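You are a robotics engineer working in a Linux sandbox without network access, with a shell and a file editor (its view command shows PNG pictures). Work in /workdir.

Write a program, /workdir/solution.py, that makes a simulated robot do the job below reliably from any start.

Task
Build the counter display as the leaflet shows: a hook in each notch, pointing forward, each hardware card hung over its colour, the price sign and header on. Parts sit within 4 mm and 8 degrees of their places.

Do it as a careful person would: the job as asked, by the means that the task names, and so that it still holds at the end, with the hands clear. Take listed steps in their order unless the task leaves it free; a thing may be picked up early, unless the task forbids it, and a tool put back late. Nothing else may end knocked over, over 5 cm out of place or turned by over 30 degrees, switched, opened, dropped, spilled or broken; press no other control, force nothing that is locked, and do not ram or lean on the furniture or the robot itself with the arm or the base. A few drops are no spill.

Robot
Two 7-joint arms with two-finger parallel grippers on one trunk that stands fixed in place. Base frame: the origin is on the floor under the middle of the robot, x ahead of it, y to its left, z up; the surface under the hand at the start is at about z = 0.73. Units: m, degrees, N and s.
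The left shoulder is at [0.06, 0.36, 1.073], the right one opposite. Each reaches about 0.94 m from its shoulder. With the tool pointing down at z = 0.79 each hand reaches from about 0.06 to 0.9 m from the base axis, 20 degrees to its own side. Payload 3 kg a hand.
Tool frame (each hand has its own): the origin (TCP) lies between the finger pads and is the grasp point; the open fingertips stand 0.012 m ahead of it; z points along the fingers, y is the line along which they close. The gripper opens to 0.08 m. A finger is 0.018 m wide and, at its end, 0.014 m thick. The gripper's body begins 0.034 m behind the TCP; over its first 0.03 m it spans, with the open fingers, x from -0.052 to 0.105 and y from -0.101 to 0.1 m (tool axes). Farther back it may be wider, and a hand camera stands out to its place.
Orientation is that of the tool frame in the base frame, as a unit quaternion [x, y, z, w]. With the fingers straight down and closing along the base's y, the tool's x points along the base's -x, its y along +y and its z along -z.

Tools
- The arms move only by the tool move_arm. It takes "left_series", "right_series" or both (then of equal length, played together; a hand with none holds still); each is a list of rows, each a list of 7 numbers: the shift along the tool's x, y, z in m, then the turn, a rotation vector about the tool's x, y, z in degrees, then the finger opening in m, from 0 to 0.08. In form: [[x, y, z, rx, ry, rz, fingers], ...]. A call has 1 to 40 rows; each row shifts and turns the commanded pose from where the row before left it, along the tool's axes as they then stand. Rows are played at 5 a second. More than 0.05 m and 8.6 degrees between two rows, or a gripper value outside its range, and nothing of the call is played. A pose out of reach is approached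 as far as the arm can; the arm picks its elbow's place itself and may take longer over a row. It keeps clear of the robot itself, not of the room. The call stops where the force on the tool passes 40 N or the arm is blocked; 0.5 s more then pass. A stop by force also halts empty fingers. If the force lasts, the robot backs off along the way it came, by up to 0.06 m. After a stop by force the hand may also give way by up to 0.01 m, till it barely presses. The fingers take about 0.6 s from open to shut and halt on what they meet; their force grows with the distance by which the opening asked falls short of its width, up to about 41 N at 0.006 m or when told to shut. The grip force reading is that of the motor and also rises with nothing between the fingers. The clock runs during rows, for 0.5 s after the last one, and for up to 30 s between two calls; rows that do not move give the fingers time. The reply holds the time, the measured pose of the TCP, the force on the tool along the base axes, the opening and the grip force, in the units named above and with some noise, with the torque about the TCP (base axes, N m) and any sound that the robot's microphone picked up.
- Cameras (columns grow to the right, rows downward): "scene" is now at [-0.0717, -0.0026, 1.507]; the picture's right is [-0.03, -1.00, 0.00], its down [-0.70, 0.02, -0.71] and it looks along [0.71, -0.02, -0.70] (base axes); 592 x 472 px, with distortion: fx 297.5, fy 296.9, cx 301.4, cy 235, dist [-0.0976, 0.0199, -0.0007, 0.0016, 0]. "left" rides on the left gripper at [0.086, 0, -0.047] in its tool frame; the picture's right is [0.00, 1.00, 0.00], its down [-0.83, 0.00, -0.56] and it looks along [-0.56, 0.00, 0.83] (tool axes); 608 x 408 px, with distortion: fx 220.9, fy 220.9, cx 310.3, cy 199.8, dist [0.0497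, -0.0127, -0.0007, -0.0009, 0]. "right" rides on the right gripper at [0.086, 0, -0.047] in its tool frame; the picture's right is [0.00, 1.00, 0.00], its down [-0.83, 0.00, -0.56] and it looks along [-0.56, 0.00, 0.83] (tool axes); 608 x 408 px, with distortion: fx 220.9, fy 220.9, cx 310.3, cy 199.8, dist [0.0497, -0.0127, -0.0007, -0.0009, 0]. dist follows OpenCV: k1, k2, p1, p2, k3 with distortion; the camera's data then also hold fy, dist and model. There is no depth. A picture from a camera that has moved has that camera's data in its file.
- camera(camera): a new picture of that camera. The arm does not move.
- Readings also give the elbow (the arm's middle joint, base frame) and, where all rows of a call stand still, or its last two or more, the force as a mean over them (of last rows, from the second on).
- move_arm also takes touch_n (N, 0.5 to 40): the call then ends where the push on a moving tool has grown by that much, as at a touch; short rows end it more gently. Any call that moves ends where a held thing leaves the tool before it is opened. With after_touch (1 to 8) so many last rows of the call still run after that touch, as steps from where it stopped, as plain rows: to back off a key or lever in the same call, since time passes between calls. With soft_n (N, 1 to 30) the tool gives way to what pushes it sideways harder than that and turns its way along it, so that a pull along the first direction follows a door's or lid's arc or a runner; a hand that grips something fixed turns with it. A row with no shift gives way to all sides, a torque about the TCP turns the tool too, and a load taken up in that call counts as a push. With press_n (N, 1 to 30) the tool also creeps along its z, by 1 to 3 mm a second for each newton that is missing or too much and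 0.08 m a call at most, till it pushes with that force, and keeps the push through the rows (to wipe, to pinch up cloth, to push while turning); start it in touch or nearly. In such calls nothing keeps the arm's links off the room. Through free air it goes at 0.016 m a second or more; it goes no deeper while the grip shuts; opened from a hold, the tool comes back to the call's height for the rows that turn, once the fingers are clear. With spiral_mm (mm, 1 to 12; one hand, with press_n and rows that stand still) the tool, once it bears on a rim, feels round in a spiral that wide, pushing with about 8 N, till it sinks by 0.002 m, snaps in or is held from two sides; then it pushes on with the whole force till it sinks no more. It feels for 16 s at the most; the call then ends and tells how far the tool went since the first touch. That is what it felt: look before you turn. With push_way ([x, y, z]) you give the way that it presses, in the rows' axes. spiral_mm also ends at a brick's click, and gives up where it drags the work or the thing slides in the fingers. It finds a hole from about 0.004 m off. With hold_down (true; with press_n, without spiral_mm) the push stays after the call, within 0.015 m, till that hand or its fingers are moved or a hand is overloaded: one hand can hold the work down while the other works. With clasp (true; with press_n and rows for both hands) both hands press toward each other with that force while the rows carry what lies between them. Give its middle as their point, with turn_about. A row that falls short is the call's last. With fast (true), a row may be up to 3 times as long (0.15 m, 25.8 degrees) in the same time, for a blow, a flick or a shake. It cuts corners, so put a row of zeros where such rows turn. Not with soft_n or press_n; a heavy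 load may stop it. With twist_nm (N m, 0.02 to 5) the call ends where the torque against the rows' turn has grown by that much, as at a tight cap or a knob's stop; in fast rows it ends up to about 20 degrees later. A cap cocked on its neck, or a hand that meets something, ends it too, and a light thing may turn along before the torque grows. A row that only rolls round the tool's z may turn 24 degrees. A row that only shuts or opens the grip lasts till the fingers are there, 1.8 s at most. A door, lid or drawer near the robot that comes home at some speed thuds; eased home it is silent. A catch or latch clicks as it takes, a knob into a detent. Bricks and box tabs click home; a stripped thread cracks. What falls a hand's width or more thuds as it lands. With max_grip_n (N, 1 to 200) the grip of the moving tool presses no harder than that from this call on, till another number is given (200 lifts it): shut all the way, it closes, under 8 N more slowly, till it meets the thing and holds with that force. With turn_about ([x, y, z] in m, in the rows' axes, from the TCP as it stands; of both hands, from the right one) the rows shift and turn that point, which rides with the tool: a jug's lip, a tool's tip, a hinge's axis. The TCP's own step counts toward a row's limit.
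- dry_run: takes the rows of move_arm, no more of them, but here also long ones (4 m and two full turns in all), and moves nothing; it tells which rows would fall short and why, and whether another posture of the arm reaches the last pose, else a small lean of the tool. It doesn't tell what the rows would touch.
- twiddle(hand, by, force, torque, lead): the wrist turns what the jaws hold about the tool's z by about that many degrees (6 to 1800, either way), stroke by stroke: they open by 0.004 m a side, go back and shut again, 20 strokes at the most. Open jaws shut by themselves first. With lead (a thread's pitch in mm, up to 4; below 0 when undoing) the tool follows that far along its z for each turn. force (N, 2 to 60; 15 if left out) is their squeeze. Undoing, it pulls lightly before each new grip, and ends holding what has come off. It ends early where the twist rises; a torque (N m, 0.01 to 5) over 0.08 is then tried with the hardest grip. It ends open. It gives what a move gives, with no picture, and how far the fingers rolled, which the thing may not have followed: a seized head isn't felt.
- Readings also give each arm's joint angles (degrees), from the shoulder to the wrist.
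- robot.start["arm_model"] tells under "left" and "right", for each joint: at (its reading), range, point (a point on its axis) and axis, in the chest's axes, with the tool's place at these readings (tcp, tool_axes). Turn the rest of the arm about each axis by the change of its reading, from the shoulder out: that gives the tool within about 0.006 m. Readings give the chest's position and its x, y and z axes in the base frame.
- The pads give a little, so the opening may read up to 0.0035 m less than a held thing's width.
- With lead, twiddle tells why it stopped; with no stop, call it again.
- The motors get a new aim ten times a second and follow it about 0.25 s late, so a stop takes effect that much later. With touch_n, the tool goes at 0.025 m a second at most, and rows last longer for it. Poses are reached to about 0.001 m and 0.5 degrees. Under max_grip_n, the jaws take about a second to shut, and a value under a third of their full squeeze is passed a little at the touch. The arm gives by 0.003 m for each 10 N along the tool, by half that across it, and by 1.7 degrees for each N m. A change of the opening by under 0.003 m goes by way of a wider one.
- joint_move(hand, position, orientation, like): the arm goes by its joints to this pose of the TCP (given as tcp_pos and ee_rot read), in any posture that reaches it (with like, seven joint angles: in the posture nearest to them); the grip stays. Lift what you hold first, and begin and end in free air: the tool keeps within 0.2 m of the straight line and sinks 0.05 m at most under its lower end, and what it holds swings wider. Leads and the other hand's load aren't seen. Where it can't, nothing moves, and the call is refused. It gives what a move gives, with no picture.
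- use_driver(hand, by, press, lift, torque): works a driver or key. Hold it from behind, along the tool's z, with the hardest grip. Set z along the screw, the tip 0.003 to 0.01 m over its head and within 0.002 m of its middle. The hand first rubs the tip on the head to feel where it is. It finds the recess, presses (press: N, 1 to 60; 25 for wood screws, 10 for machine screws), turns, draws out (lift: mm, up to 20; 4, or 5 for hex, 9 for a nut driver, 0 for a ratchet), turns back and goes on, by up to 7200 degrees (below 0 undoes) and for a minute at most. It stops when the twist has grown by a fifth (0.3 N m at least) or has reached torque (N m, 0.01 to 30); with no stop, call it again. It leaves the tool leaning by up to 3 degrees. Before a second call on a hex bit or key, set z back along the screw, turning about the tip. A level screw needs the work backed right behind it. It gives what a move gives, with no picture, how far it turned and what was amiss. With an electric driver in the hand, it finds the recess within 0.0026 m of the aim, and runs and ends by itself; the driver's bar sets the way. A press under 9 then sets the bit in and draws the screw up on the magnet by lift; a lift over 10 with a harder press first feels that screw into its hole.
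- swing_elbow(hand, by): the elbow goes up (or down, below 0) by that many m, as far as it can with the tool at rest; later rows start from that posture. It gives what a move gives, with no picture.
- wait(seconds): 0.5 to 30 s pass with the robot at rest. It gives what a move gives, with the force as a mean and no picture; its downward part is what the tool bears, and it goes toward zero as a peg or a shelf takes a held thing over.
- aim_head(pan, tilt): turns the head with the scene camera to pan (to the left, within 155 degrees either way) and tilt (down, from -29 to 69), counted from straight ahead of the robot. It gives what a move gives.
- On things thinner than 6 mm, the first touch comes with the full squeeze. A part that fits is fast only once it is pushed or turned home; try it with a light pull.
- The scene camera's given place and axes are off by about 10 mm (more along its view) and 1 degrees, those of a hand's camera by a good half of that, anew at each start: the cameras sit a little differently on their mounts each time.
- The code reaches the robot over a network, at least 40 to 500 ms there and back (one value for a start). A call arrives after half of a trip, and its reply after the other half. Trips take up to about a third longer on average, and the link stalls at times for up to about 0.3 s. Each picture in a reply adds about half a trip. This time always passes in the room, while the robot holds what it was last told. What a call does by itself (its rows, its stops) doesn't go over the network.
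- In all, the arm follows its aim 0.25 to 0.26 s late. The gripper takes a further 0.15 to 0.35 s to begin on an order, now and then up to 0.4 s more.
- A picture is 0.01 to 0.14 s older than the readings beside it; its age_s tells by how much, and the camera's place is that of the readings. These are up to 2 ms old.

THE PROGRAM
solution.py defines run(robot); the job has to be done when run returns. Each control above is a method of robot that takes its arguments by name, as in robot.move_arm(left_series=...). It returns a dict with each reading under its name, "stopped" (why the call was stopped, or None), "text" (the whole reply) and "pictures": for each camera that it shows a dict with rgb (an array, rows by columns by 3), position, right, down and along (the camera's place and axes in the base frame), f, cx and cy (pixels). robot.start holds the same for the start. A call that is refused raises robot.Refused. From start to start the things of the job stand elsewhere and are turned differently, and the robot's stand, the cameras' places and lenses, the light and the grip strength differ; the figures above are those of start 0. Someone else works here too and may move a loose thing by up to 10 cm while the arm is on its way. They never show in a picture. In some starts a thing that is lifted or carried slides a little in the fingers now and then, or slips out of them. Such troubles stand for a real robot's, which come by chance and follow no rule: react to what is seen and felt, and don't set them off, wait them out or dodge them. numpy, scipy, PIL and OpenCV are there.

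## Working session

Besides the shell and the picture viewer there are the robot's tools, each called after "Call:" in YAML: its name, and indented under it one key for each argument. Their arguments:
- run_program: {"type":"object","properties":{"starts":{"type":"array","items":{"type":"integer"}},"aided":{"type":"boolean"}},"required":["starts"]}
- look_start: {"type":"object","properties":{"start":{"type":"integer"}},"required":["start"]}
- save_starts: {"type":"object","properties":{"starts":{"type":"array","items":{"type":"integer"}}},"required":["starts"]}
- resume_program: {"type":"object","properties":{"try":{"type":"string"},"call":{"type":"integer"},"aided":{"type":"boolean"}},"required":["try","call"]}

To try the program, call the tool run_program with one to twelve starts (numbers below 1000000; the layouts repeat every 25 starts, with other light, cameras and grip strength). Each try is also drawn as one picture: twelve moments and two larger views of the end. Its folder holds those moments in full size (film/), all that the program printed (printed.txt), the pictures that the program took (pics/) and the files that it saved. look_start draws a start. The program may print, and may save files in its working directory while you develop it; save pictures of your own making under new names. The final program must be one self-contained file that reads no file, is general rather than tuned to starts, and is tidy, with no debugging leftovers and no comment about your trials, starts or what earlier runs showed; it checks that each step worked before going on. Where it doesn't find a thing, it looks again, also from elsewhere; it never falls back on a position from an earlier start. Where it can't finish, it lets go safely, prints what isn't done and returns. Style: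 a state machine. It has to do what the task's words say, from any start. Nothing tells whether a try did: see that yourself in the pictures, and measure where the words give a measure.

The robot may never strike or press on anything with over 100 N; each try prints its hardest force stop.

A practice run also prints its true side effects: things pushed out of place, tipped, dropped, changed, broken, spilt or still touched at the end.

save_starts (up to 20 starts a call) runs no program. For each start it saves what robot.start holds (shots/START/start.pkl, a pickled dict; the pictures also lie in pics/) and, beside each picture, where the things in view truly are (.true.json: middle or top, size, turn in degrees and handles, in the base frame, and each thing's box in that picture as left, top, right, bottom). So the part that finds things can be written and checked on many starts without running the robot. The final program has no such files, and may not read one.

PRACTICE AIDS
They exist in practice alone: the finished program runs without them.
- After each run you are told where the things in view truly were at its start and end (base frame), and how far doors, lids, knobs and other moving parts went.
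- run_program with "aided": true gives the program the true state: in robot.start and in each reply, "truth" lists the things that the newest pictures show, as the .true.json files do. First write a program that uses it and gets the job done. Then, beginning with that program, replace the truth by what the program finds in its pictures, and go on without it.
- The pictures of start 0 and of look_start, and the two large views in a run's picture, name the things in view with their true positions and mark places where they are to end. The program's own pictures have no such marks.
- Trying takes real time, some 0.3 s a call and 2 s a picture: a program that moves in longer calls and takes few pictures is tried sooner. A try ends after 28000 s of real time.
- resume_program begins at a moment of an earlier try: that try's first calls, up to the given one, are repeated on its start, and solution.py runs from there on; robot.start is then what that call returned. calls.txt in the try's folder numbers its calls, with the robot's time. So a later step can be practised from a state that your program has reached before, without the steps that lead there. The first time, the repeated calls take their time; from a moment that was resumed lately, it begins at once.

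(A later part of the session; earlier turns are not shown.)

```bash
cd /workdir && cat src/i_eyes.py
```

```text
# ---------------------------------------------------------------- looking

# Where the left camera stands, what it looks at (mm, in the board's frame) and where its picture's down points.
HIGH_VIEWS = [((-250, 400, 310), (-90, 380, 0), X), ((-30, 330, 300), (20, 100, 0), -Y), ((110, 400, 330), (110, 380, 0), -X),
              ((90, 130, 330), (70, 100, 0), -X), ((-150, 80, 330), (-120, 80, 0), -X), ((-170, 200, 300), (50, 150, 0), X),
              ((-50, 20, 300), (0, 220, 0), Y)]
CLOSE_VIEWS = [((30, 130, 170), (55, 20, 16), -Y), ((30, 20, 190), (55, 20, 16), -X), ((-20, -40, 160), (55, 40, 16), X + Y)]
SIGHT_WAYS = np.array([(turn(Z, round_about) @ turn(Y, -up))[:3, 0]
                       for up in (5, 20, 35, 50, 65, 80) for round_about in range(0, 360, 20)])
SIGHT_FRAMES = np.array([[frame(0, -way, np.cross(way, Z)) @ turn(Z, roll) for roll in range(0, 360, 45)] for way in SIGHT_WAYS])


class Eyes:
    """Takes pictures and keeps the world in step with them; `views` holds those since a part was last moved."""

    def __init__(self, rig):
        self.rig, self.world, self.views = rig, rig.world, []
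        pictures = rig.readings["pictures"]
        self.lenses = {camera: Lens(picture) for camera, picture in pictures.items()}
        self.mounts = {arm: inv(arm.pose) @ given_pose(pictures[arm.side]) for arm in rig.arms}
        self.random = np.random.default_rng(0)

    def picture(self, camera, blockers):
        view = View(self.rig.robot.camera(camera=camera)["pictures"][camera], self.lenses[camera], blockers)
        view.weigh_colours(self.world.drawn())
        return view

    def shoot(self, arm):
        view = self.picture(arm.side, finger_boxes(arm.width).carried(arm.pose) + arm.other.body())
        self.views = self.views[-19:] + [view]
        return view

    def glance(self, arm):
        """Fresh views: from a working arm, whose readings set the frame, and from the other one if that is watching."""
        self.views = []
        self.shoot(arm).play = 0.1
        if not arm.other.parked_now():
            self.shoot(arm.other).play = 4

    def point(self, arm, cameras, shunned=Boxes()):
        """Bring a hand's camera to the first of these poses that the arm can get to; tells whether there was one."""
        tools = cameras @ inv(self.mounts[arm])
        tools = tools[np.isfinite(arm.chain.ease(tools))]
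        obstacles = self.world.obstacles() + arm.other.body() + shunned
        batches = (some[arm.hand().gaps(some, obstacles, 0.03) > 0.018][:24] for some in np.array_split(tools, 1 + len(tools) // 50))
        reached = (arm.reach(some[:, None], obstacles) for some in batches if len(some))
        for posture in itertools.islice((q for postures, costs in reached for q in postures[costs < 2.5][:2, 0]), 4):
            way = arm.route(posture)
            if way is not None:
                arm.follow(way)
                return True
        return False

    def tour(self, stops, scatter=0.0):
        """Take a picture with each hand from each of the stops, or from as near to it as there is room."""
        for arm in self.rig.arms:
            mirror = np.array([1, arm.outward[1], 1])
            for eye, target, down in stops:
                eye, target = apply(self.world.board, np.array([eye, target]) * mirror / 1000)
                eye += scatter * self.random.uniform(-1, 1, 3) * (1, 1, 0)
                home = unit((arm.chain.shoulder - eye) * (1, 1, 0))
                shifts = sorted((rise * Z + pull * home for rise in np.arange(0, 0.1, 0.015) for pull in np.arange(0, 0.2, 0.02)),
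                                key=np.linalg.norm)
                if self.point(arm, np.array([frame(eye + v, target - eye - v, np.cross(down * mirror, target - eye - v))
                                             for v in shifts])):
                    self.shoot(arm)
            arm.park()

    def vantages(self, arm, points, distance, screens, across):
        """Camera poses and their merits, the best first: from where the points are in sight and have not been seen yet.

        `across` is a line along which a look would tell most, if there is one."""
        middle = points.mean(0)
        earlier = [view.eye - middle for view in self.views if view.project(middle)[1]]
        novelty = [min([angle(way, other) for other in earlier if np.linalg.norm(other) < 1.6 * distance] + [50]) / 50
                   for way in SIGHT_WAYS]
        in_sight = [1 - screens.hide(points, middle + distance * way).mean() for way in SIGHT_WAYS]
        merits = 3 * np.array(in_sight) + 1.5 * np.array(novelty) + 0.5 * SIGHT_WAYS[:, 2] + np.abs(SIGHT_WAYS @ across)
        further = np.array([1, 1.25, 1.55])[:, None, None]
        cameras = (SIGHT_FRAMES @ np.array([shift(z=-distance * factor) for factor in further.ravel()])[:, None, None])
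        cameras = moved(cameras.reshape(-1, 4, 4), middle)
        tools = cameras @ inv(self.mounts[arm])
        merits = (np.broadcast_to(merits[:, None] - 1.5 * further, (3, *SIGHT_FRAMES.shape[:2])).ravel() + arm.chain.ease(tools)
                  + 0.15 * np.einsum("nij,ij->n", tools[:, :3, :3], arm.pose[:3, :3])
                  - np.linalg.norm(tools[:, :3, 3] - arm.pose[:3, 3], axis=1))
        order = np.argsort(-merits)[:900]
        return cameras[order], merits[order]

    def look_at(self, points, distance, part=None, busy=None):
        """Take one more picture of the points, which may lie on a part; a busy arm stays where it is meanwhile."""
        screens = (self.world.drawn(part) + (busy.body() if busy else Boxes())).grown(-0.002)
        options = [(arm, *self.vantages(arm, points, distance, screens, 0 * Z)) for arm in self.rig.arms if arm is not busy]
        for arm, cameras, _ in sorted(options, key=lambda option: -option[2][0]):
            if not busy:
                arm.other.park()
            if self.point(arm, cameras, busy.body().grown(0.02) if busy else Boxes()):
                self.shoot(arm)
                break

    def look_at_part(self, part, busy=None):
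        self.look_at(part.marks(), 0.12 + 0.4 * np.ptp(part.shape.corners), part, busy)

    def watch(self, arm, site, room):
        """Bring the other hand's camera to where it sees the held part and its site, but keeps out of the room."""
        part = arm.load
        screens = (self.world.drawn(part) + arm.body()).grown(-0.002)
        cameras, _ = self.vantages(arm.other, np.vstack([part.marks(), part.marks(site.pose)]),
                                   0.15 + 0.3 * np.ptp(part.shape.corners), screens, arm.pose[:3, 1])
        self.point(arm.other, cameras, room.grown(0.015))

    def find_board(self):
        """Find the plinth roughly: with the head's camera, turned this way and that, or else with a hand's."""
        level = TABLE_HEIGHT - BOARD.low[2] + (PLINTH_TOP + 1) / 1000
        for pan, tilt in ((0, 45), (0, 35), (20, 45), (-20, 45), (0, 58)):
            self.rig.ask("aim_head", pan=pan, tilt=tilt)
            found = find_patches(self.picture("scene", Boxes()), level)
            if found:
                return found[0]
        for arm, ahead in itertools.product(self.rig.arms, (0.75, 0.6, 0.9)):
            eye, target = np.array([0.45, 0, 1.15]) + 0.1 * arm.outward, np.array([ahead, 0, level])
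            arm.other.park()
            found = self.point(arm, frame(eye, target - eye, -Y)[None]) and find_patches(self.shoot(arm), level)
            if found:
                return found[0]
        raise Trouble("the plinth is nowhere to be seen")

    def calibrate(self, roughly):
        """Find where the board lies and how the hands' cameras sit, from the plinth in all the views."""
        if roughly:
            level = apply(self.world.board, Z * (PLINTH_TOP + 1) / 1000)[2]
            sightings = [(view, *patch) for view in self.views for found in [find_patches(view, level)] if found for patch in found[1]]
            if min(sum(view.lens is self.lenses[arm.side] for view, _, _ in sightings) for arm in self.rig.arms) < 8:
                self.world.board = None
                raise Trouble("the hands' cameras see too little of the plinth")
            self.world.board = align_patches(self.world.board, sightings)
        plinth = Guess(PLINTH, self.world.board, spread_of(5, (0.01, 0.01, 1)))
        adjust([plinth], self.views, self.world.shown(), lenses=[self.lenses[arm.side] for arm in self.rig.arms])
        self.world.board = self.world.plinth = plinth.pose
        for view in self.views:
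            view.weigh_colours(self.world.drawn())

    def first_survey(self, scatter):
        """Find the board, the leaflet and the parts, and how the cameras sit."""
        if self.world.board is None:
            self.world.board = self.find_board()
        self.views = []
        self.tour(HIGH_VIEWS, scatter)
        self.calibrate(roughly=True)
        self.world.leaflet.pose = Finder(self.world, self.world.leaflet, self.views).leaflet().pose
        doubtful = self.seek_lost()
        self.tour(CLOSE_VIEWS)
        self.calibrate(roughly=False)
        for part in self.world.known(self.world.leaflet):
            self.confirm(part)
        for part in doubtful:
            self.inspect(part)
        self.world.take_stock()

    def survey(self, scatter):
        """Look over the whole table again."""
        self.views = []
        self.tour(HIGH_VIEWS, scatter)
        self.update(self.world.known(self.world.leaflet))

    def look_around(self, point):
        """Look at the surroundings of a point, and at the board below it, from three sides."""
        self.views = []
        below = np.r_[point[:2], self.world.board[2, 3] + 0.01]
        ring = np.array([below + 0.07 * turn(Z, degrees)[:3, 0] for degrees in range(0, 360, 30)] + 4 * [point])
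        for _ in range(3):
            self.look_at(ring, 0.22)
        self.update([part for part in self.world.known(self.world.leaflet) if part.solid.distance(ring).min() < 0.06])

    def update(self, parts):
        """Check those of the parts that the views show, and seek all that are lost."""
        shown = [part for part in parts if not self.world.bears(part) and Finder(self.world, part, self.views).shows()]
        unsure = [part for part in shown if not self.confirm(part)]
        doubtful = self.seek_lost()
        for part in unsure:
            self.locate(part)
        for part in doubtful:
            self.inspect(part)
        self.world.take_stock()

    def confirm(self, part, *other_poses, least=0.0):
        """Whether the views bear out that the part is about where it is thought to be; if so, its pose is refined."""
        finder = Finder(self.world, part, self.views)
        guess = finder.follow(*other_poses)
        if not guess:
            return False
        doubt = guess.doubt(part.shape.corners)
        has_moved = np.linalg.norm(part.marks(guess.pose) - part.marks(), axis=1).max() > 0.003 + doubt
        if finder.trust(guess) < (1 if has_moved else least):
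            return False
        if has_moved or doubt < 0.0015:
            part.pose = guess.pose
        return True

    def locate(self, part, *other_poses, busy=None):
        """Make sure where a part is: in doubt with more looks, and then by a search. It is lost if that fails."""
        for least in (0.3, 0.1):
            if self.confirm(part, *other_poses, least=least):
                return
            self.look_at_part(part, busy)
        if not self.confirm(part, *other_poses):
            self.search(part)

    def search(self, part):
        """Seek a part all over the views; tells how far the find is to be trusted."""
        finder = Finder(self.world, part, self.views)
        seats = [self.world.seat(place) for place in self.world.places
                 if place.takes(part) and place.carried() and place.part in (None, part)]
        guess = finder.search([T for T in (part.pose, part.last_seen) if T is not None][:1] + seats + finder.seeds(10))
        if guess:
            part.pose = guess.pose
        else:
            self.world.lose(part)
        return finder.trust(guess)

    def seek_lost(self):
        """Seek the lost parts; gives the finds that are in doubt."""
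        return [part for part in self.world.parts if part.pose is None and 0 < self.search(part) < 1]

    def inspect(self, part):
        """Have a closer look at a part, from two sides, and fit it afresh."""
        for _ in range(2):
            self.look_at_part(part)
        self.search(part)

    def gauge(self, place, guesses):
        """Fit the plinth, what carries a place and these guesses (by part) to the views, and the views to each other."""
        for support in place.supports:
            spread = spread_of(1.2, 1.5 if support.kind is HOOK else 0.3)
            guesses = {**guesses, support.part: Guess(support.part.shape, support.found, spread)}
        plinth = Guess(PLINTH, self.world.board, spread_of((1.2, 1.2, 0.8), 0.15), self.world.board @ place.home)
        self.views = adjust([plinth, *guesses.values()], self.views, self.world.shown(*guesses))
        self.world.plinth = plinth.pose
        for part, guess in guesses.items():
            part.pose = guess.pose

    def check_hold(self, arm, place=None):
        """Measure how the held part sits in the fingers, and where a place is; tells how far the part has slid."""
        part, before = arm.load, arm.load.pose
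        self.glance(arm)
        if place:
            self.gauge(place, {})
        finder = Finder(self.world, part, self.views)
        guess = finder.in_hand(arm.pose, arm.grip.widths[0])
        if finder.trust(guess) > (0.5 if len(self.views) == 1 else -0.3):
            part.pose = guess.pose
        if place:
            self.gauge(place, {part: pinched(part.shape, part.pose, arm.pose, 1)})
        arm.hold(part, arm.grip, inv(part.pose) @ arm.pose)
        return part.miss(before)

    def sits_well(self, part, place, strictly):
        """Whether the views show a part in its place; strictly, with some of the tolerance to spare."""
        if part.miss(self.world.seat(place))[0] > 0.012:
            return False
        self.gauge(place, {part: Finder(self.world, part, []).loosely(part.pose, 1)})
        seat = self.world.seat(place)
        if not strictly:
            return within(part.miss(seat), *TOLERANCE)
        sideways = abs(apply(inv(seat), part.middle)[1])
        return within(part.miss(seat), *np.multiply(TOLERANCE, 0.75)) and (part.kind is not POST or sideways < 0.0015)
```

```bash
cd /workdir && cat src/j_build.py; cat dev/sm.sh
```

```text
# ---------------------------------------------------------------- the job

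State = enum.Enum("State", "SURVEY SEARCH CHOOSE APPROACH GRIP LIFT ROUTE CARRY WATCH ALIGN INSERT SET_DOWN RELEASE "
                           "VERIFY RECOVER INSPECT FINISH DONE")

MOST_SETBACKS, MOST_TROUBLES, MOST_SEARCHES, MOST_ROUTES = 24, 40, 4, 6
NUDGES = np.array([(0, 0), (0, 0), (1, 0), (-1, 0), (0, 1), (0, -1), (2, 0), (-2, 0), (1, 1), (-1, -1), (1, -1), (-1, 1)]) * 1.2


class Builder:
    """The state machine. Each state is a method that does one step, checks it and names the next state."""

    def __init__(self, robot):
        self.world = World()
        self.rig = Rig(robot, self.world)
        self.eyes, self.strategy = Eyes(self.rig), Strategy(self.rig)
        self.plan = self.leg = self.way_out = None
        self.surveys = self.searches = self.troubles = self.routes = self.nudges = 0
        self.inspected = False

    def run(self, state=State.SURVEY):
        while state is not State.DONE:
            try:
                state = getattr(self, state.name.lower())()
            except Trouble as trouble:
                print(f"{state.name.lower()}: {trouble}")
                self.troubles += 1
                state = State.DONE if state is State.FINISH else State.RECOVER if self.troubles < MOST_TROUBLES else State.FINISH
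        undone = [place.name for place in self.world.places if not place.part]
        print("Not done: " + ", ".join(undone) if undone else "The display is built.")

    @property
    def arm(self):
        return self.leg.arm

    @property
    def part(self):
        return self.leg.part

    @property
    def place(self):
        return self.leg.destination.place

    def survey(self):
        for arm in self.rig.arms:
            arm.park()
        self.surveys += 1
        look = self.eyes.first_survey if self.world.leaflet.pose is None else self.eyes.survey
        look(scatter=0.05 * (self.surveys > 1))
        return State.CHOOSE

    def search(self):
        """Seek the lost parts: first round where they were last seen, then all over the table."""
        self.searches += 1
        lost = [part for part in self.world.parts if part.pose is None and part.last_seen is not None and not part.missing]
        if self.searches > 1 or not lost:
            return State.SURVEY
        self.eyes.look_around(apply(lost[0].last_seen, lost[0].shape.middle))
        return State.CHOOSE

    def choose(self):
        self.leg = None
        lost = [part for part in self.world.parts if part.pose is None and not part.missing]
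        if lost and self.searches < MOST_SEARCHES:
            return State.SEARCH
        for part in lost:
            part.missing = True
        self.searches = self.routes = self.nudges = 0
        empty = [place for place in self.world.places if not place.part]
        due = next((place for place in empty if place.kind is empty[0].kind and place.setbacks < MOST_SETBACKS), None)
        if due is None:
            return State.FINISH if self.inspected else State.INSPECT
        errand = self.strategy.errand(due)
        due.setbacks += 1 if errand else MOST_SETBACKS // 2
        if not errand:
            return State.SURVEY
        self.plan, self.leg = errand
        self.inspected = False
        return State.APPROACH

    def missed(self, why):
        self.part.misses.append(self.leg.grip.takes[0])
        return Trouble(f"the {self.part.name} {why}")

    def approach(self):
        """Bring the open hand up to the part, and see that the part is where it was thought to be."""
        arm, part, grip, expected = self.arm, self.part, self.leg.grip, self.part.pose
        arm.other.park()
        postures, costs = arm.reach(site_of(self.world, part).paths(grip.takes), self.world.obstacles(part))
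        arm.fingers(grip.spans[0] + 2 * FINGER_SPARE)
        way = arm.route(postures[0, 0]) if np.isfinite(costs[0]) else None
        if way is None:
            raise self.missed("is out of reach")
        arm.follow(way)
        self.eyes.glance(arm)
        self.eyes.locate(part, busy=arm)
        if part.pose is None or not within(part.miss(expected), 0.0035, 6):
            self.world.take_stock()
            return State.CHOOSE
        arm.other.park()
        if arm.feel(part.pose @ grip.takes[0] @ shift(z=-0.028)):
            raise self.missed("is not free to be taken")
        self.eyes.shoot(arm).play = 0.1
        if not self.eyes.confirm(part, least=-0.6) or not within(part.miss(expected), 0.005, 9):
            raise self.missed("is not where it was")
        return State.GRIP

    def grip(self):
        arm, part, grip = self.arm, self.part, self.leg.grip
        target = part.pose @ grip.takes[0]
        if arm.feel(target @ shift(z=-0.004)) or arm.feel(target, step=0.0013, force=3):
            if (inv(target) @ arm.pose)[2, 3] < -0.003:
                raise self.missed("is not free to be taken")
            arm.glide(arm.pose @ shift(z=-0.0004))
        else:
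            arm.settle(target, 0.0005)
        arm.fingers(0)
        width, straight, askew = arm.width, grip.widths[0], grip.spans[0]
        if not max(straight - 0.0037, 0.4 * straight) < width < askew + 0.002:
            arm.fingers(max(askew, width) + 2 * FINGER_SPARE)
            raise self.missed(f"is not in the fingers as it should be: they stand at {1000 * width:.1f} mm")
        self.way_out = site_of(self.world, part).way
        self.world.vacate(part)
        tool = between(grip.poses[0], grip.takes[0], np.clip((width - straight) / (askew - straight + 1e-6), 0, 1))
        arm.hold(part, grip.but(widths=np.maximum(grip.widths, width)), tool @ shift(z=(inv(target) @ arm.pose)[2, 3]))
        return State.LIFT

    def lift(self):
        start = self.arm.pose
        if self.arm.feel(*[moved(start, offset) for offset in self.way_out], force=10):
            self.arm.feel(start)
            self.arm.release()
            raise self.missed("is caught on something")
        self.eyes.check_hold(self.arm)
        return State.ROUTE

    def route(self):
        """See where the part can go as it now sits in the fingers; after many attempts, any free spot will do."""
        self.routes += 1
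        planner = self.strategy.planner(self.part)
        errand = first_of([functools.partial(planner.onward, self.leg.destination), self.plan] * (self.routes <= MOST_ROUTES)
                          + [planner.anywhere] * (self.routes <= MOST_ROUTES + 3))
        if not errand:
            self.let_go(self.arm)
            raise Trouble(f"there is nowhere to bring the {self.part.name}")
        self.leg = errand[1]
        return State.CARRY

    def carry(self):
        self.arm.other.park()
        self.arm.travel(self.leg.postures[-1])
        if not within(self.eyes.check_hold(self.arm), 0.003, 5):
            return State.ROUTE
        return State.WATCH if self.place else State.SET_DOWN

    def watch(self):
        """Let the other hand look on while the part goes in."""
        arm, site = self.arm, self.leg.destination
        room = sum((arm.links(q) + arm.hand().carried(T) for q, T in zip(self.leg.postures, site.paths(arm.grip.poses)[0])), Boxes())
        self.eyes.watch(arm, site, room)
        return State.ALIGN if within(self.eyes.check_hold(arm, self.place), 0.003, 5) else State.ROUTE

    def tool_for(self, offset):
        """The tool's pose with the held part at this offset from its seat, and nudged as it is to be by now."""
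        nudge = NUDGES[self.nudges % len(NUDGES)] @ np.diag(self.place.play)[self.place.play > 0]
        return self.part.nearest(self.world.seat(self.place) @ pose(offset + nudge)) @ self.arm.grip.poses[0]

    def back_out(self, way):
        """Draw the part out of its place along what is left of this way."""
        depth = np.linalg.norm(self.arm.pose[:3, 3] - self.tool_for(0)[:3, 3])
        self.arm.feel(*[self.tool_for(offset) for offset in way if np.linalg.norm(offset) > depth], force=15)

    def align(self):
        """Line the part up with its place by sight, just before it would touch."""
        arm, mouth = self.arm, self.place.way[-2]
        if not arm.feel(self.tool_for(mouth)):
            arm.settle(self.tool_for(mouth))
            if within(self.eyes.check_hold(arm, self.place), 0.003, 5):
                arm.settle(self.tool_for(mouth))
                return State.INSERT
        self.back_out(self.place.way)
        return State.ROUTE

    def insert(self):
        """Feel the part in, and see that it is in; if it meets a rim, try a little to the side."""
        arm, place = self.arm, self.place
        arm.feel(*[self.tool_for(offset) for offset in (*place.way[-3::-1], Z * (place.drop or -0.004))], step=0.0015, force=4)
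        if gap(arm.pose, self.tool_for(Z * place.drop))[0] < 0.0045:
            self.eyes.check_hold(arm, place)
            if within(self.part.miss(self.world.seat(place) @ shift(z=place.drop)), 0.0045, 7):
                return State.RELEASE
        self.back_out(place.way[:-1])
        self.nudges += 1
        if self.nudges >= len(NUDGES):
            raise self.missed("does not go into its place")
        return State.ALIGN

    def set_down(self):
        target = self.leg.destination.pose @ self.arm.grip.poses[0]
        if not self.arm.feel(moved(target, 0.005 * Z), force=3):
            self.arm.feel(moved(target, -0.015 * Z), step=0.0013, force=2.5)
        return State.RELEASE

    def release(self):
        self.arm.release()
        if self.arm.withdraw(STANDOFF):
            raise Trouble("the hand has met something as it drew back")
        return State.VERIFY

    def verify(self):
        """See that the part has come to rest where it should."""
        part, place, let_go = self.part, self.place, self.part.pose
        self.eyes.glance(self.arm)
        if place:
            part.pose = part.nearest(self.world.seat(place))
            self.eyes.gauge(place, {})
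        self.eyes.locate(part, let_go)
        if part.pose is None:
            raise Trouble(f"the {part.name} is not where it was let go")
        if place:
            place.tries += 1
            well = self.eyes.sits_well(part, place, place.tries < 3)
            if not well:
                self.eyes.look_at_part(part)
                well = self.eyes.sits_well(part, place, place.tries < 3)
            if well:
                place.fill(part)
            else:
                print(f"the {part.name} sits badly and is taken again")
        return State.CHOOSE

    def recover(self):
        """Get the hands free, with any part set down, and have a fresh look."""
        leg = self.leg
        if leg and leg.arm.load:
            if self.place:
                self.back_out(self.place.way)
            leg.arm.feel(moved(leg.arm.pose, 0.02 * Z))
            self.routes = max(self.routes, MOST_ROUTES)
            return State.ROUTE
        self.leg = None
        if self.world.leaflet.pose is None:
            return State.SURVEY
        if leg and not leg.arm.parked_now():
            leg.arm.withdraw(0.05)
            if leg.part.pose is not None:
                self.eyes.look_around(leg.part.middle)
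        return State.CHOOSE

    def let_go(self, arm):
        """Lower the held part till it touches, and open the fingers."""
        part = arm.load
        arm.feel(moved(arm.pose, Z * (TABLE_HEIGHT - apply(part.pose, part.shape.corners)[:, 2].min())), force=3)
        arm.release()
        self.world.lose(part)

    def inspect(self):
        """Look the finished display over."""
        self.eyes.views = []
        for side in (1, 1, -1, -1):
            self.eyes.look_at(apply(self.world.board, [(0.04, side * y, z) for y in (0.03, 0.1, 0.15) for z in (0.05, 0.13, 0.19)]), 0.22)
        self.eyes.update([place.part for place in self.world.places if place.part])
        for place in self.world.places:
            if place.part and place.kind is CARD and not self.eyes.sits_well(place.part, place, strictly=False):
                place.part = None
        self.inspected = True
        return State.CHOOSE

    def finish(self):
        for arm in self.rig.arms:
            if arm.load:
                self.let_go(arm)
                arm.withdraw(STANDOFF)
        for arm in self.rig.arms:
            arm.park()
        return State.DONE


def run(robot):
    Builder(robot).run()
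#!/bin/sh
grep -v "^    gauge\|^    hand\|^    follow\|^  \(approach\|carry\|watch\|verify\|set_down\|board\)\|observer dist\|    touch" "$1/printed.txt" | sed 's/ (tilt \([0-9]*\) az \([-0-9]*\) cam [-+.0-9]*)/ <\1,\2>/g; s/ cpu [0-9]*$//' | cut -c1-${2:-170}
```

```bash
cd /workdir && cat src/f_z_find.py; cat dev/tracer.py
```

```text
# ---------------------------------------------------------------- finding the plinth and the parts

SLIDES = np.array([shift(x, 0, z) @ turn(Y, degrees) for x, z in itertools.product(np.arange(-0.02, 0.021, 0.0025), repeat=2)
                   for degrees in (0, -4, 4, -9, 9, -16, 16, -25, 25, -40, 40)])


def find_patches(view, level):
    """The board's pose and the pixels of the plinth's colour patches, if three or more of them are in view."""
    blobs = []
    for colour, y in PATCHES.items():
        mask = (view.costs[colour] == view.least_costs) & (view.least_costs < -16)
        _, _, stats, centres = cv2.connectedComponentsWithStats(np.uint8(mask).reshape(view.rgb.shape[:2]))
        for area, centre in zip(stats[1:, 4], centres[1:]):
            if area >= 6:
                spot, right, down = view.on_level(centre + np.eye(3, 2, -1), level)
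                if 3e-4 < area * np.linalg.norm(np.cross(right - spot, down - spot)) < 1.8e-3:
                    blobs.append((colour, np.array([PATCH_X, y, PLINTH_TOP + 1]) / 1000, spot, centre))
    best = None
    for (first, home, spot, _), (second, other_home, other_spot, _) in itertools.combinations(blobs, 2):
        if first is second:
            continue
        row = (other_spot - spot) / (other_home - home)[1]
        if abs(np.linalg.norm(row) - 1) > 0.2 or angle(row, Y) > 45:
            continue
        found = {}
        for colour, own_home, own_spot, centre in blobs:
            miss = np.linalg.norm(spot + row * (own_home - home)[1] - own_spot)
            if miss < found.get(colour, (0.008,))[0]:
                found[colour] = (miss, own_home, centre)
        merit = len(found) - 30 * sum(miss for miss, _, _ in found.values())
        if len(found) >= 3 and (best is None or merit > best[0]):
            board = frame((spot + other_spot) / 2, Z, np.cross(row, Z)) @ pose(-(home + other_home) / 2)
            best = (merit, board, [(own_home, centre) for _, own_home, centre in found.values()])
    return best and best[1:]


def align_patches(board, sightings):
    """Fit the board's pose and the lenses to the middles of the patches; sightings: (view, point, pixel)."""
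    lenses = list(dict.fromkeys(view.lens for view, _, _ in sightings))
    corrections = [lens.correction for lens in lenses]
    spreads = np.concatenate([spread_of(50, (0.001, 0.001, 5))] + [spread_of(12, 1)] * len(lenses))

    def misses(state):
        changes = twist((state * spreads).reshape(-1, 6))
        for lens, correction, change in zip(lenses, corrections, changes[1:]):
            lens.correction = correction @ change
        return np.concatenate([view.project(apply(board @ changes[0], point))[0] - pixel
                               for view, point, pixel in sightings] + [0.3 * state])

    state = least_squares(misses, np.zeros(len(spreads)), loss="soft_l1", f_scale=0.5).x
    misses(state)
    return board @ twist((state * spreads)[:6])


class Sight:
    """What a view shows where a part is not: the cost of each pixel's colour, and the distance behind it."""

    def __init__(self, view, others):
        self.view = view
        depth, paints = view.render(others + view.blockers)
        height, width = view.rgb.shape[:2]
        kernel, pixels = np.ones((3, 3)), np.arange(height * width)
        self.depth, *paints = [a.repeat(2, 0).repeat(2, 1)[:height, :width].ravel()
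                               for a in (depth + 0.006, paints, cv2.erode(paints, kernel), cv2.dilate(paints, kernel))]
        self.costs = np.min([np.where(paint == Paint.ANY, view.least_costs + 12, view.costs[paint, pixels])
                             for paint in paints], axis=0).astype(np.int16)

    def gains(self, local, paints):
        """How much better these paints explain the pixels at points in the camera's frame, and which are in sight."""
        u, v, inside = self.view.lens.project(*local)
        pixels = np.where(inside, np.int32(v + 0.5) * self.view.lens.width + np.int32(u + 0.5), 0)
        return (self.costs[pixels] - self.view.costs[paints, pixels]) / np.float32(16), \
            inside & ((local ** 2).sum(0) < self.depth[pixels] ** 2)

    def exposed(self, shape, T):
        """Indices of the skin points that the shape turns to the camera and does not hide itself."""
        eye = apply(inv(T), self.view.eye)
        facing = np.flatnonzero(((eye - shape.skin) * shape.normals).sum(1) > 0)
        facing = facing[self.view.project(apply(T, shape.skin[facing]))[1]]
        return facing[~shape.opaque.grown(-1e-4).hide(shape.skin[facing], eye)] if len(shape.opaque) > 1 else facing

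    def score(self, shape, poses, exposed, most):
        """For each pose, the gain summed over the pixels that the shape covers, and their number."""
        which = exposed[:most]
        points, normals = np.float32(shape.skin[which]), np.float32(shape.normals[which])
        relative = np.float32(inv(self.view.camera) @ poses)
        local = (relative[:, :3, :3] @ points.T + relative[:, :3, 3:]).transpose(1, 0, 2)
        gains, seen = self.gains(local, shape.paints[which])
        facing = np.maximum(inv(relative)[:, :3, 3] @ normals.T - (normals * points).sum(1), 0)
        areas = seen * facing / np.maximum(local[2], 0.04) ** 3
        size = shape.area * self.view.lens.focus.prod() * len(exposed) / max(len(which), 1)
        return (areas * gains).sum(1) * size, areas.sum(1) * size


class Finder:
    """Searches some views for one part: by its colours first, then by its edges."""

    def __init__(self, world, part, views):
        self.world, self.part, self.shape = world, part, part.shape
        self.others, self.obstacles = world.drawn(part), world.obstacles(part, world.leaflet)
        self.sights = [Sight(view, self.others) for view in views]
        self.random = np.random.default_rng(len(views))
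        self.paint = np.bincount(self.shape.paints)[1:].argmax() + 1
        self.core = self.shape.skin[self.shape.paints == self.paint]

    def best_sights(self, T, count=5):
        """The sights that show most of the part at this pose, each with the skin points that it may show."""
        sights = [(sight, sight.exposed(self.shape, T)) for sight in self.sights]
        areas = np.array([sight.score(self.shape, T[None], exposed, 100)[1][0] for sight, exposed in sights])
        return [sights[k] for k in np.argsort(-areas)[:count] if areas[k] > 0]

    def loosely(self, T, mm, along_itself=0.0):
        """A guess whose ends may be off by about so many mm, and that may slide by a share of its size."""
        size = 1000 * (self.shape.high - self.shape.low)
        radii = np.sqrt((size ** 2).sum() - size ** 2) / 2
        return Guess(self.shape, T, spread_of(mm + along_itself * size, np.minimum(np.degrees(1.5 * mm / radii), 15)),
                     T @ pose(self.core.mean(0)))

    def rate(self, poses, sights, most):
        """The gain at each pose, less a toll for sinking into the ground."""
        gain, area = np.sum([sight.score(self.shape, poses, exposed, most) for sight, exposed in sights], axis=0)
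        return gain - 500 * area.mean() * np.maximum(self.world.sunk(self.shape, poses) - 0.001, 0)

    def climb(self, guess, sights, rounds):
        """Raise the gain by sampling round the guess, ever more closely."""
        middle, scatter = np.zeros(6), np.eye(6)
        for stage in range(rounds):
            trials = middle + self.random.standard_normal((120, 6)) @ np.linalg.cholesky(scatter).T
            trials[0] = middle
            poses = guess.changed(trials * guess.spread)
            best = trials[np.argsort(-self.rate(poses, sights, 60 + 40 * stage))[:14]]
            steps, middle = best - middle, best.mean(0)
            scatter = 0.15 * scatter + 0.5 * np.cov(best.T) + 0.3 * steps.T @ steps / len(best) + 1e-4 * np.eye(6)
        return guess.changed(middle * guess.spread)

    def gain(self, T, sights):
        return np.sum([sight.score(self.shape, T[None], sight.exposed(self.shape, T), 2000) for sight, _ in sights],
                      axis=0)[:, 0]

    def seeds(self, count):
        """Rough poses from all over the table, the likeliest first."""
        step = 0.005
        low, high = np.array([-0.23, -0.62, -0.008]), np.array([0.28, 0.62, 0.03 + np.ptp(self.shape.corners, axis=0).max()])
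        high[2] = min(high[2], 0.22)
        size = np.int32((high - low) / step)
        cells = apply(np.float32(self.world.board @ pose(low)), step * np.indices(size, np.float32).reshape(3, -1).T)
        total, weight = np.zeros(len(cells), np.float32), np.full(len(cells), 8, np.float32)
        for sight in self.sights:
            local = np.ascontiguousarray(apply(np.float32(inv(sight.view.camera)), cells).T)
            gains, seen = sight.gains(local, self.paint)
            nearness = seen / np.maximum(local[2], 0.2) ** 2
            total += gains * nearness
            weight += nearness
        field = total / weight
        warm = np.flatnonzero(field > 0)
        field[warm[self.world.leaflet.solid.distance(cells[warm]) < 0.02]] = 0
        hot = np.flatnonzero(field > max(0.8, 0.3 * field.max()))
        hot = hot[self.obstacles.distance(cells[hot]) > -0.001]
        if not len(hot):
            return []
        trials, rests = 40000, np.array(self.part.kind.rests)
        leans = self.random.standard_normal((trials, 3)) * (1, 1, 0) * self.random.choice((0, 0, 0.15, 0.6), (trials, 1))
        R = Rotation.from_rotvec(leans) * Rotation.from_rotvec(self.random.uniform(0, 2 * np.pi, (trials, 1)) * Z)
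        poses = np.tile(np.eye(4), (trials, 1, 1))
        poses[:, :3, :3] = R.as_matrix() @ rests[self.random.integers(len(rests), size=trials), :3, :3]
        poses[:, :3, 3] = (cells[self.random.choice(hot, trials)]
                           - np.einsum("nij,nj->ni", poses[:, :3, :3], self.random.choice(self.core, trials)))
        poses[:, 2, 3] += np.maximum(self.world.sunk(self.shape, poses), 0)
        on_board = np.float32(inv(self.world.board) @ poses)
        points = on_board[:, :3, :3] @ np.float32(self.core[:40].T) + on_board[:, :3, 3:]
        index = np.int32((points - np.float32(low[:, None])) / step + 0.5).transpose(1, 0, 2)
        inside = ((index >= 0) & (index < size[:, None, None])).all(0)
        merit = np.where(inside, field[np.ravel_multi_index(index, size, mode="clip")], -2).mean(1)
        merit -= 0.5 * np.linalg.norm(leans, axis=1) + 40 * np.maximum(points[:, 2].min(1) - 0.02, 0)
        middles = poses[:, :3, :3] @ self.core.mean(0) + poses[:, :3, 3]
        seeds = []
        while len(seeds) < count and merit.max() > 0:
            best = merit.argmax()
            seeds.append(poses[best])
            merit[np.linalg.norm(middles - middles[best], axis=1) < 0.025] = -np.inf
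        return seeds

    def variants(self, T):
        """Other poses in which the part might look much the same."""
        centre, size = self.core.mean(0), np.ptp(self.core, axis=0)
        found = [T]
        for R in Rotation.create_group("O").as_matrix():
            other = T @ pose(centre, R) @ pose(-centre)
            if (np.abs(np.abs(R) @ size - size).max() < 0.01
                    and all(gap(other @ twin, known)[1] > 1 for known in found for twin in self.part.kind.twins)):
                found.append(other)
        return found[1:]

    def polish(self, guess, sights):
        adjust([guess], [sight.view for sight, _ in sights], self.others)
        guess.gain, guess.area = self.gain(guess.pose, sights)
        guess.merit = guess.gain + 12 * (guess.edge_support - 0.15 * guess.edge_length)
        guess.merit += guess.area * (0.3 * guess.pose[2, 2] - 300 * max(self.world.sunk(self.shape, guess.pose[None])[0] - 0.003, 0))
        return guess

    def supported(self, T, play):
        """Whether the part would touch something at this pose without being inside it; a rod may pass through it."""
        gaps = [self.shape.solid.gaps(T[None], boxes, 0.05)[0]
                for boxes in (self.obstacles, self.obstacles.only(self.obstacles.paints != Paint.STEEL))]
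        return gaps[0] < play and gaps[1] > -play

    def trust(self, guess):
        """Above 0 for a fit that may be believed, above 1 for one beyond doubt."""
        if not guess or not guess.area:
            return -1.0
        share = (guess.edge_support - 10) / max(guess.edge_length, 1)
        return min(guess.gain / guess.area - 0.5, (share - (0.27 if self.part.colour else 0.36)) / 0.16)

    def spun(self, T, sights, count):
        """The best of all the ways in which a hook may lie with its saddle at the same spot."""
        turns = np.array([turn(Z, degrees) for degrees in range(0, 360, 4)])
        pitches = np.array([turn(axis, degrees) for axis, degrees in ((Y, 0), (Y, 12), (Y, -12), (Y, 26), (X, 25), (X, -25))])
        R = (turns[:, None, None] @ pitches[:, None] @ HOOK.rests).reshape(-1, 4, 4)[:, :3, :3]
        centre = self.core.mean(0)
        poses = np.tile(np.eye(4), (len(R), 1, 1))
        poses[:, :3, :3], poses[:, :3, 3] = R, apply(T, centre) - R @ centre
        poses[:, 2, 3] += np.clip(self.world.sunk(self.shape, poses), -0.004, 0.004)
        gain = self.rate(poses, [(sight, np.arange(len(self.shape.skin))) for sight, _ in sights], 250)
        found = []
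        for T in poses[np.argsort(-gain)[:200]]:
            if len(found) < count and all(gap(T, other)[1] > 20 for other in found):
                found.append(T)
        return found

    def straightened(self, T):
        """The pose turned about its middle till the part lies level."""
        up = max((rest[2, :3] for twin in self.part.kind.twins for rest in self.part.kind.rests @ twin), key=T[2, :3].dot)
        middle = apply(T, self.core.mean(0))
        return pose(middle, Rotation.align_vectors([Z], [T[:3, :3] @ up])[0].as_matrix()) @ pose(-middle) @ T

    def lowered(self, T):
        """The pose moved up or down a little, to where the part would come to rest."""
        poses = np.array([moved(T, Z * rise) for rise in np.arange(-0.016, 0.008, 0.001)])
        gaps = self.shape.solid.gaps(poses, self.obstacles, 0.001)
        return poses[(gaps > min(gaps.max(), 0) - 5e-4).argmax()]

    def improve(self, best, starts, sights):
        return max([best] + [self.polish(self.loosely(T, 4), sights) for T in starts], key=lambda guess: guess.merit)

    def fit(self, T, sights):
        """The best fit near a pose, with the part turned in any way."""
        best, fits = self.polish(self.loosely(T, 4), sights), []
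        for T in [T] + (self.spun(T, sights, 8) if self.part.kind is HOOK else self.variants(T)):
            own = [(sight, sight.exposed(self.shape, T)) for sight, _ in sights]
            T = self.climb(self.loosely(T, 2, 0.01), own, 5)
            fits.append((self.rate(T[None], own, 2000)[0], T))
        fits.sort(key=lambda fit: -fit[0])
        best = self.improve(best, [T for _, T in fits[:4]], sights)
        best = self.improve(best, [self.lowered(self.straightened(T)) for T in (best.pose, *[T for _, T in fits[:2]])], sights)
< truncated lines 257-273 >
...), (0.1, 0.1, 5)))
        return level if self.polish(level, sights).edge_support > 0.95 * guess.edge_support else guess

    def search(self, seeds):
        """The most trustworthy fit that can be reached from any of the seeds, if there is one."""
        rough = []
        for T in seeds:
            sights = self.best_sights(T)
            if sights:
                T = self.spun(T, sights, 1)[0] if self.part.kind is HOOK else T
                T = self.climb(self.loosely(T, 4, 0.06), [(sight, sight.exposed(self.shape, T)) for sight, _ in sights], 8)
                guess = self.polish(self.loosely(T, 4), sights)
                if guess.gain > 0 and self.supported(guess.pose, 0.012):
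                    rough.append((guess.merit / guess.area, guess.pose, sights))
        fits = []
        for _, T, sights in sorted(rough, key=lambda found: -found[0])[:4]:
            guess = self.fit(T, sights)
            if self.trust(guess) > 0 and self.supported(guess.pose, 0.006):
                fits.append(guess)
                if self.trust(guess) > 1:
                    break
        return max(fits, key=self.trust, default=None)

    def shows(self):
        """Whether the views show enough of where the part is thought to be to tell if it is there."""
        T = self.part.pose
        for sight, exposed in self.best_sights(T, 1):
            facing = ((apply(inv(T), sight.view.eye) - self.shape.skin) * self.shape.normals).sum(1) > 0
            local = apply(inv(sight.view.camera) @ T, self.shape.skin[exposed]).T
            return (sight.gains(local, self.shape.paints[exposed])[1].sum() > 0.45 * facing.sum()
                    and sight.score(self.shape, T[None], exposed, 300)[1][0] > 250)
        return False

    def follow(self, *other_poses):
        """The best fit near the part's pose or near the other poses at which it may be."""
        sights = self.best_sights(self.part.pose)
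        if not sights:
            return None
        best = max((self.polish(self.loosely(T, 1.5), sights) for T in (self.part.pose, *other_poses)),
                   key=lambda guess: guess.merit)
        if self.trust(best) < 1:
            starts = [self.climb(self.loosely(self.part.pose, mm, 0.01), sights, 6) for mm in (2, 4)]
            starts += [self.lowered(T) for T in (*starts, self.straightened(self.part.pose))]
            other = self.improve(best, starts, sights)
            best = other if self.trust(other) > self.trust(best) + 0.3 else best
        return self.levelled(best, sights)

    def in_hand(self, tool, width):
        """The best fit between the pads of a tool; the part is taken to have slid in them only if that fits far better."""
        near = functools.partial(pinched, self.shape, tool=tool)
        sights = [(sight, np.arange(len(self.shape.skin))) for sight in self.sights]
        best = unmoved = self.polish(near(self.part.pose, mm=1), sights)
        poses = tool @ SLIDES @ inv(tool) @ self.part.pose
        poses = poses[np.argsort(-self.rate(poses, sights, 300))[:200]]
        starts = []
        for T in [self.part.pose, *poses[self.part.kind.pinch(inv(poses) @ tool, width)[1]]]:
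            if len(starts) < 5 and all(np.abs(apply(T, self.shape.corners) - apply(other, self.shape.corners)).max() > 0.004
                                       for other in starts):
                starts.append(T)
        for T in starts:
            T = self.climb(near(T, mm=2), [(sight, sight.exposed(self.shape, T)) for sight in self.sights], 5)
            guess = self.polish(near(self.polish(near(T, mm=2), sights).pose, mm=2), sights)
            best = max(best, guess, key=lambda guess: guess.merit)
        return best if self.trust(best) > max(self.trust(unmoved), -0.3) + 0.3 else unmoved

    def leaflet(self):
        """The leaflet leans back on the table behind the board."""
        feet = np.array([self.world.board @ shift(x, y, -0.004) @ turn(Z, degrees) for degrees in range(-12, 13, 4)
                         for x in np.arange(0.19, 0.3, 0.01) for y in np.arange(-0.2, 0.21, 0.015)])
        lean = turn(Y, LEAFLET_LEAN)
        sights = self.best_sights(feet[len(feet) // 2] @ lean, 10)
        gains = sum(sight.score(LEAFLET, feet @ lean, exposed, 300)[0] for sight, exposed in sights).reshape(7, -1)
        guesses = [Guess(LEAFLET, foot @ lean, spread_of((10, 10, 1), (0.1, 0.5, 3)), foot)
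                   for foot in feet.reshape(7, -1, 4, 4)[range(7), gains.argmax(1)]]
        for guess in guesses:
            adjust([guess], [sight.view for sight, _ in sights], self.others, (12, 10, 8, 6, 4, 3, 2, 1.5))
        return max(guesses, key=lambda guess: guess.edge_support)
"""Dev wrapper: logs states, fits and truth; dumps cases and checkpoints."""
import os
for k in ('OMP_NUM_THREADS','OPENBLAS_NUM_THREADS'): os.environ[k]='1'
import sys,time,pickle,re,gzip,traceback,resource,shutil
import whole as W
from whole import *
cv2.setNumThreads(1)
np.set_printoptions(precision=1,suppress=True,linewidth=200)
U=np.array([1000]*3+[57.3]*3)
class Bot:
    def __init__(s,robot): s.r=robot; s.start=robot.start; s.Refused=robot.Refused; s.calls=0; s.pics=0; s.truth=None; s.t=0; s.out=open('moves.txt','w'); os.makedirs('img',exist_ok=True)
    def __getattr__(s,name):
        if name.startswith('__'): raise AttributeError(name)
        def call(**k):
            s.calls+=1
            try: r=getattr(s.r,name)(**k)
            except s.Refused as e:
                print('   REFUSED',s.calls,name,str(e)[:120],file=s.out,flush=True); raise
            if name=='camera':
                s.pics+=1; s.truth=(r.get('truth') or [])+([t for t in s.truth or [] if t not in (r.get('truth') or [])] if getattr(s,'last',-9)==s.calls-1 else []); s.last=s.calls
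                for c,p in r['pictures'].items():
                    p['tag']=(s.calls,c); cv2.imwrite('img/%04d_%s.png'%p['tag'],np.ascontiguousarray(p['rgb'][...,2::-1]),[cv2.IMWRITE_PNG_COMPRESSION,1])
            else:
                s.t=r['t']; h=k.get('hand') or ('left' if 'left_series' in k else 'right')
                snd=[l for l in r['text'].split('\n') if 'heard' in l.lower()]
                rows=k.get(h+'_series')
                print(s.calls,'t%.0f'%s.t,name,h,len(rows) if rows else '',np.array(r[h+'_tcp_pos'])*1000,'F',r[h+'_ft_force'],r[h+'_ft_torque'],'w %.1f'%(1000*r[h+'_grip_width']),(r['stopped'] or '')[:70],snd or '',file=s.out,flush=True)
                if snd or r['stopped'] and 'changed by as much' not in r['stopped']: print('   ! call',s.calls,name,(r['stopped'] or '')[:100],snd,flush=True)
            return r
        return call
BOT=None
import json
OPT=json.load(open('/workdir/dev/opts.json'))
_view=View.__init__
def view_init(s,picture,*a,**k): _view(s,picture,*a,**k); s.tag=picture.get('tag')
View.__init__=view_init
def view_state(s): return dict(png=cv2.imencode('.png',s.rgb,[cv2.IMWRITE_PNG_COMPRESSION,1])[1] if KEEP else None,given=s.given,lens=s.lens,blockers=s.blockers,play=s.play,tag=s.tag,dir=getattr(s,'dir',os.getcwd()),balance=getattr(s,'balance',None))
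KEEP=False
class Saver(pickle.Pickler):
    def persistent_id(s,o):
        if isinstance(o,Bot): return ('bot',)
        if isinstance(o,Kind) and o.name!='leaflet': return ('kind',o.name)
        if isinstance(o,Shape):
            for n,sh in SHAPES.items():
                if sh is o: return ('shape',n)
            return ('card',int(o.opaque.paints[0]))
        if isinstance(o,View): return ('view',view_state(o))
        if isinstance(o,np.ndarray) and o.dtype==np.float32 and o.ndim==3 and o.size>1e5: return ('grid',)
        if isinstance(o,dict) and 'pictures' in o: return ('dict',{k:v for k,v in o.items() if k!='pictures'})
KINDS={k.name:k for k in (POST,PRICE,CROSSBAR,HEADER,HOOK,CARD)}
SHAPES={**{n:k.shape for n,k in KINDS.items()},'plinth':PLINTH,'leaflet':LEAFLET}
import functools
cards=functools.cache(lambda c:card_shape(Paint(c)))
def picture_of(st):
    return cv2.imread('%s/img/%04d_%s.png'%(st['dir'],*st['tag']))[...,::-1]
class Loader(pickle.Unpickler):
    bot=None
    def persistent_load(s,p):
        if p[0]=='bot': return s.bot
        if p[0]=='kind': return KINDS[p[1]]
        if p[0]=='shape': return SHAPES[p[1]]
        if p[0]=='card': return cards(p[1])
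        if p[0]=='grid': return None
        if p[0]=='dict': return p[1]
        st=p[1]; v=View.__new__(View); v.rgb=np.ascontiguousarray(picture_of(st)); v.given,v.lens,v.blockers,v.tag,v.dir=st['given'],st['lens'],st['blockers'],st['tag'],st['dir']
        v.tone=cv2.GaussianBlur((np.float32(v.rgb)/255)**1.6,(0,0),0.5); v.costs=None; v.play=st.get('play',1.0); v.blockers.paints[v.blockers.paints==0]=Paint.ROBOT; s.views.append(v); return v
def load(path,bot=None):
    L=Loader(gzip.open(path,'rb')); L.bot=bot; L.views=[]; d=L.load(); b=d['b']
    for l in b.eyes.lenses.values():
        px=np.stack(np.meshgrid(np.arange(0,l.width,2),np.arange(0,l.height,2)),-1)+0.5
        l.grid=np.ascontiguousarray(l.rays(px).T.reshape(3,*px.shape[:2]),np.float32)
    for v in L.views: v.weigh_colours(b.world.drawn())
    return d
def save(name,**d):
    with gzip.open(name,'wb',1) as f: Saver(f).dump(dict(b=B,truth=BOT.truth,**d))
def truth_of(part,truth):
    c=[t for t in truth or [] if all(w in t['name'] for w in part.name.split())]
    if not c or part.pose is None: return ''
    t=min(c,key=lambda t:np.linalg.norm(np.array(t['centre'])-part.middle))
    return 'err %s (yaw %s tilt %s)'%((part.middle-t['centre'])*1000,t['yaw'],t['tilt'])
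def where(w,part): return 'lost' if part.pose is None else str((apply(inv(w.board),part.middle)*1000).round().astype(int))
def lean(T):
    z=T[:3,2]; return 'tilt %.0f az %.0f cam %+.1f'%(np.degrees(np.arccos(-z[2])),np.degrees(np.arctan2(z[1],z[0])),T[2,0])
def wrap(cls,name,after,before=None):
    f=getattr(cls,name)
    def g(s,*a,**k):
        pre=before and before(s,*a,**k); r=f(s,*a,**k); after(s,r,pre,*a,**k); return r
    g.__name__=name; setattr(cls,name,g)
def stats(F,g,held=False): return 'none' if not g else 'trust %.1f g/a %.1f a %.0f e %.2f/%.0f d %.1f'%(F.trust(g),g.gain/max(g.area,1),g.area,g.edge_support/max(g.edge_length,1),g.edge_length,1000*g.doubt(F.shape.corners))
def install():
    def pre_follow(F,*poses):
        if len(F.sights)<=6: save('case%04d_follow_%s.pk'%(BOT.calls,F.part.name.replace(' ','_')),part=F.part,views=[s.view for s in F.sights],poses=poses)
    def post_follow(F,g,pre,*poses):
        if not g: print('    follow',F.part.name,'not in sight'); return
        T=F.part.pose; F.part.pose=g.pose; m=F.part.miss(T)
        if len(F.sights)<=3 or F.trust(g)<1 or m[0]>0.0015: print('    follow #%d'%BOT.calls,F.part.name,'%dv'%len(F.sights),stats(F,g),'moved %.1f %.1f'%(m[0]*1000,m[1]),truth_of(F.part,BOT.truth),flush=True)
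        F.part.pose=T
    wrap(Finder,'follow',post_follow,pre_follow)
    def pre_hand(F,tool,width): save('case%04d_hand_%s.pk'%(BOT.calls,F.part.name.replace(' ','_')),part=F.part,views=[s.view for s in F.sights],tool=tool,width=width)
    def post_hand(F,g,pre,tool,width):
        T=F.part.pose; F.part.pose=g.pose
        print('    hand #%d'%BOT.calls,'%dv'%len(F.sights),stats(F,g,True),'slid',untwist(inv(tool)@g.pose@inv(T)@tool)*U,truth_of(F.part,BOT.truth),flush=True); F.part.pose=T
    wrap(Finder,'in_hand',post_hand,pre_hand)
    def post_search(F,g,pre,seeds):
        T=F.part.pose; F.part.pose=g and g.pose
        if not g or F.trust(g)<1.2 or B.surveys>1 or B.leg: print('    search',F.part.name,len(F.sights),'views',stats(F,g),where(F.world,F.part),truth_of(F.part,BOT.truth),flush=True)
        F.part.pose=T
    wrap(Finder,'search',post_search)
    def post_gauge(E,r,pre,place,guesses):
        for part in guesses:
            S=E.world.seat(place); M=pose(part.shape.middle)
            print('    gauge %dv seat'%len(E.views),untwist(inv(E.world.board@place.home)@S)*U,'part-seat',untwist(inv(S@M)@part.like(S)@M)*U,'d %.1f'%(1000*guesses[part].doubt(part.shape.corners)),truth_of(part,BOT.truth),flush=True)
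    wrap(Eyes,'gauge',post_gauge)
    def post_watch(E,r,pre,arm,site,room):
        if arm.other.parked_now(): print('    NO OBSERVER',flush=True); return
        v=(arm.other.pose@E.mounts[arm.other])[:3,3]-arm.load.middle
        print('    observer dist %.0f elev %.0f az %.0f along-y %.2f'%(1000*np.linalg.norm(v),90-angle(v,Z),np.degrees(np.arctan2(v[1],v[0])),abs(unit(v)@arm.pose[:3,1])),flush=True)
    wrap(Eyes,'watch',post_watch)
    def errand(S,r,pre,place): B._due=place.name; r or print('NO ERRAND for',place.name,flush=True)
    wrap(Strategy,'errand',errand)
    def state(name):
        f=getattr(Builder,name)
        def g(b):
            save('state%04d_%s.pk'%(BOT.calls,name),state=name)
            if b.troubles>=OPT['troubles'] or os.path.exists('/workdir/dev/STOP') or time.time()-T0>OPT['seconds']: print('ABORT'); return State.DONE
            if name not in('choose','lift','release','route','grip','align','insert'): print('  %s #%d t=%.0f'%(name,BOT.calls,BOT.t),flush=True)
            r=f(b); w=b.world
            if name=='survey': print('  board',w.board[:3,3]*1000,'; '.join(p.name+where(w,p) for p in w.parts),flush=True)
            if name in('choose','route') and r in(State.APPROACH,State.CARRY):
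                l=b.leg; d=l.destination; key=(d.place,tuple(d.pose[:2,3].round(3)))
                if name=='choose' or key!=b._key:
                    print('%s %s %s%s w%.0f%s %s (%s) -> %s (%s) real %.0f cpu %.0f'%('LEG' if name=='choose' else '  RE-ROUTE',b._due+':',l.part.name,where(w,l.part),l.grip.widths[0]*1000,'' if l.grip.firm[0] else '~' if np.allclose(l.grip.takes,l.grip.poses) else '~~',l.arm.side,lean(l.part.pose@l.grip.takes[0]),d.place.name if d.place else (apply(inv(w.board)@d.pose,l.part.shape.middle)*1000).round(),lean(d.pose@l.grip.poses[0]),time.time()-T0,time.process_time()),flush=True)
                b._key=key
            return r
        g.__name__=name; setattr(Builder,name,g)
    for s in State:
        if s is not State.DONE: state(s.name.lower())
    _feel=Arm.feel
    def feel(a,*targets,**k):
        r=_feel(a,*targets,**k)
        if r: print('    touch #%d short'%BOT.calls,(a.pose[:3,3]-targets[-1][:3,3])*1000,'F',a.force,np.array(a.reading('ft_torque'))*100,flush=True)
        return r
    Arm.feel=feel
def run(robot):
    global BOT,B,T0
    T0=time.time(); BOT=Bot(robot); install(); shutil.copy(W.__file__,'whole_used.py'); state=State.SURVEY
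    if os.path.exists('/workdir/dev/resume.txt') and robot.start['t']>0:
        d=load(open('/workdir/dev/resume.txt').read().strip(),BOT); B=d['b']; state=State[d['state'].upper()]
    else: B=Builder(BOT)
    try: B.run(state)
    finally:
        print('end t=%.0f real %.0f cpu %.0f mem %.0f calls %d pics %d troubles %d'%(BOT.t,time.time()-T0,time.process_time(),resource.getrusage(0).ru_maxrss/1024,BOT.calls,BOT.pics,B.troubles))
```

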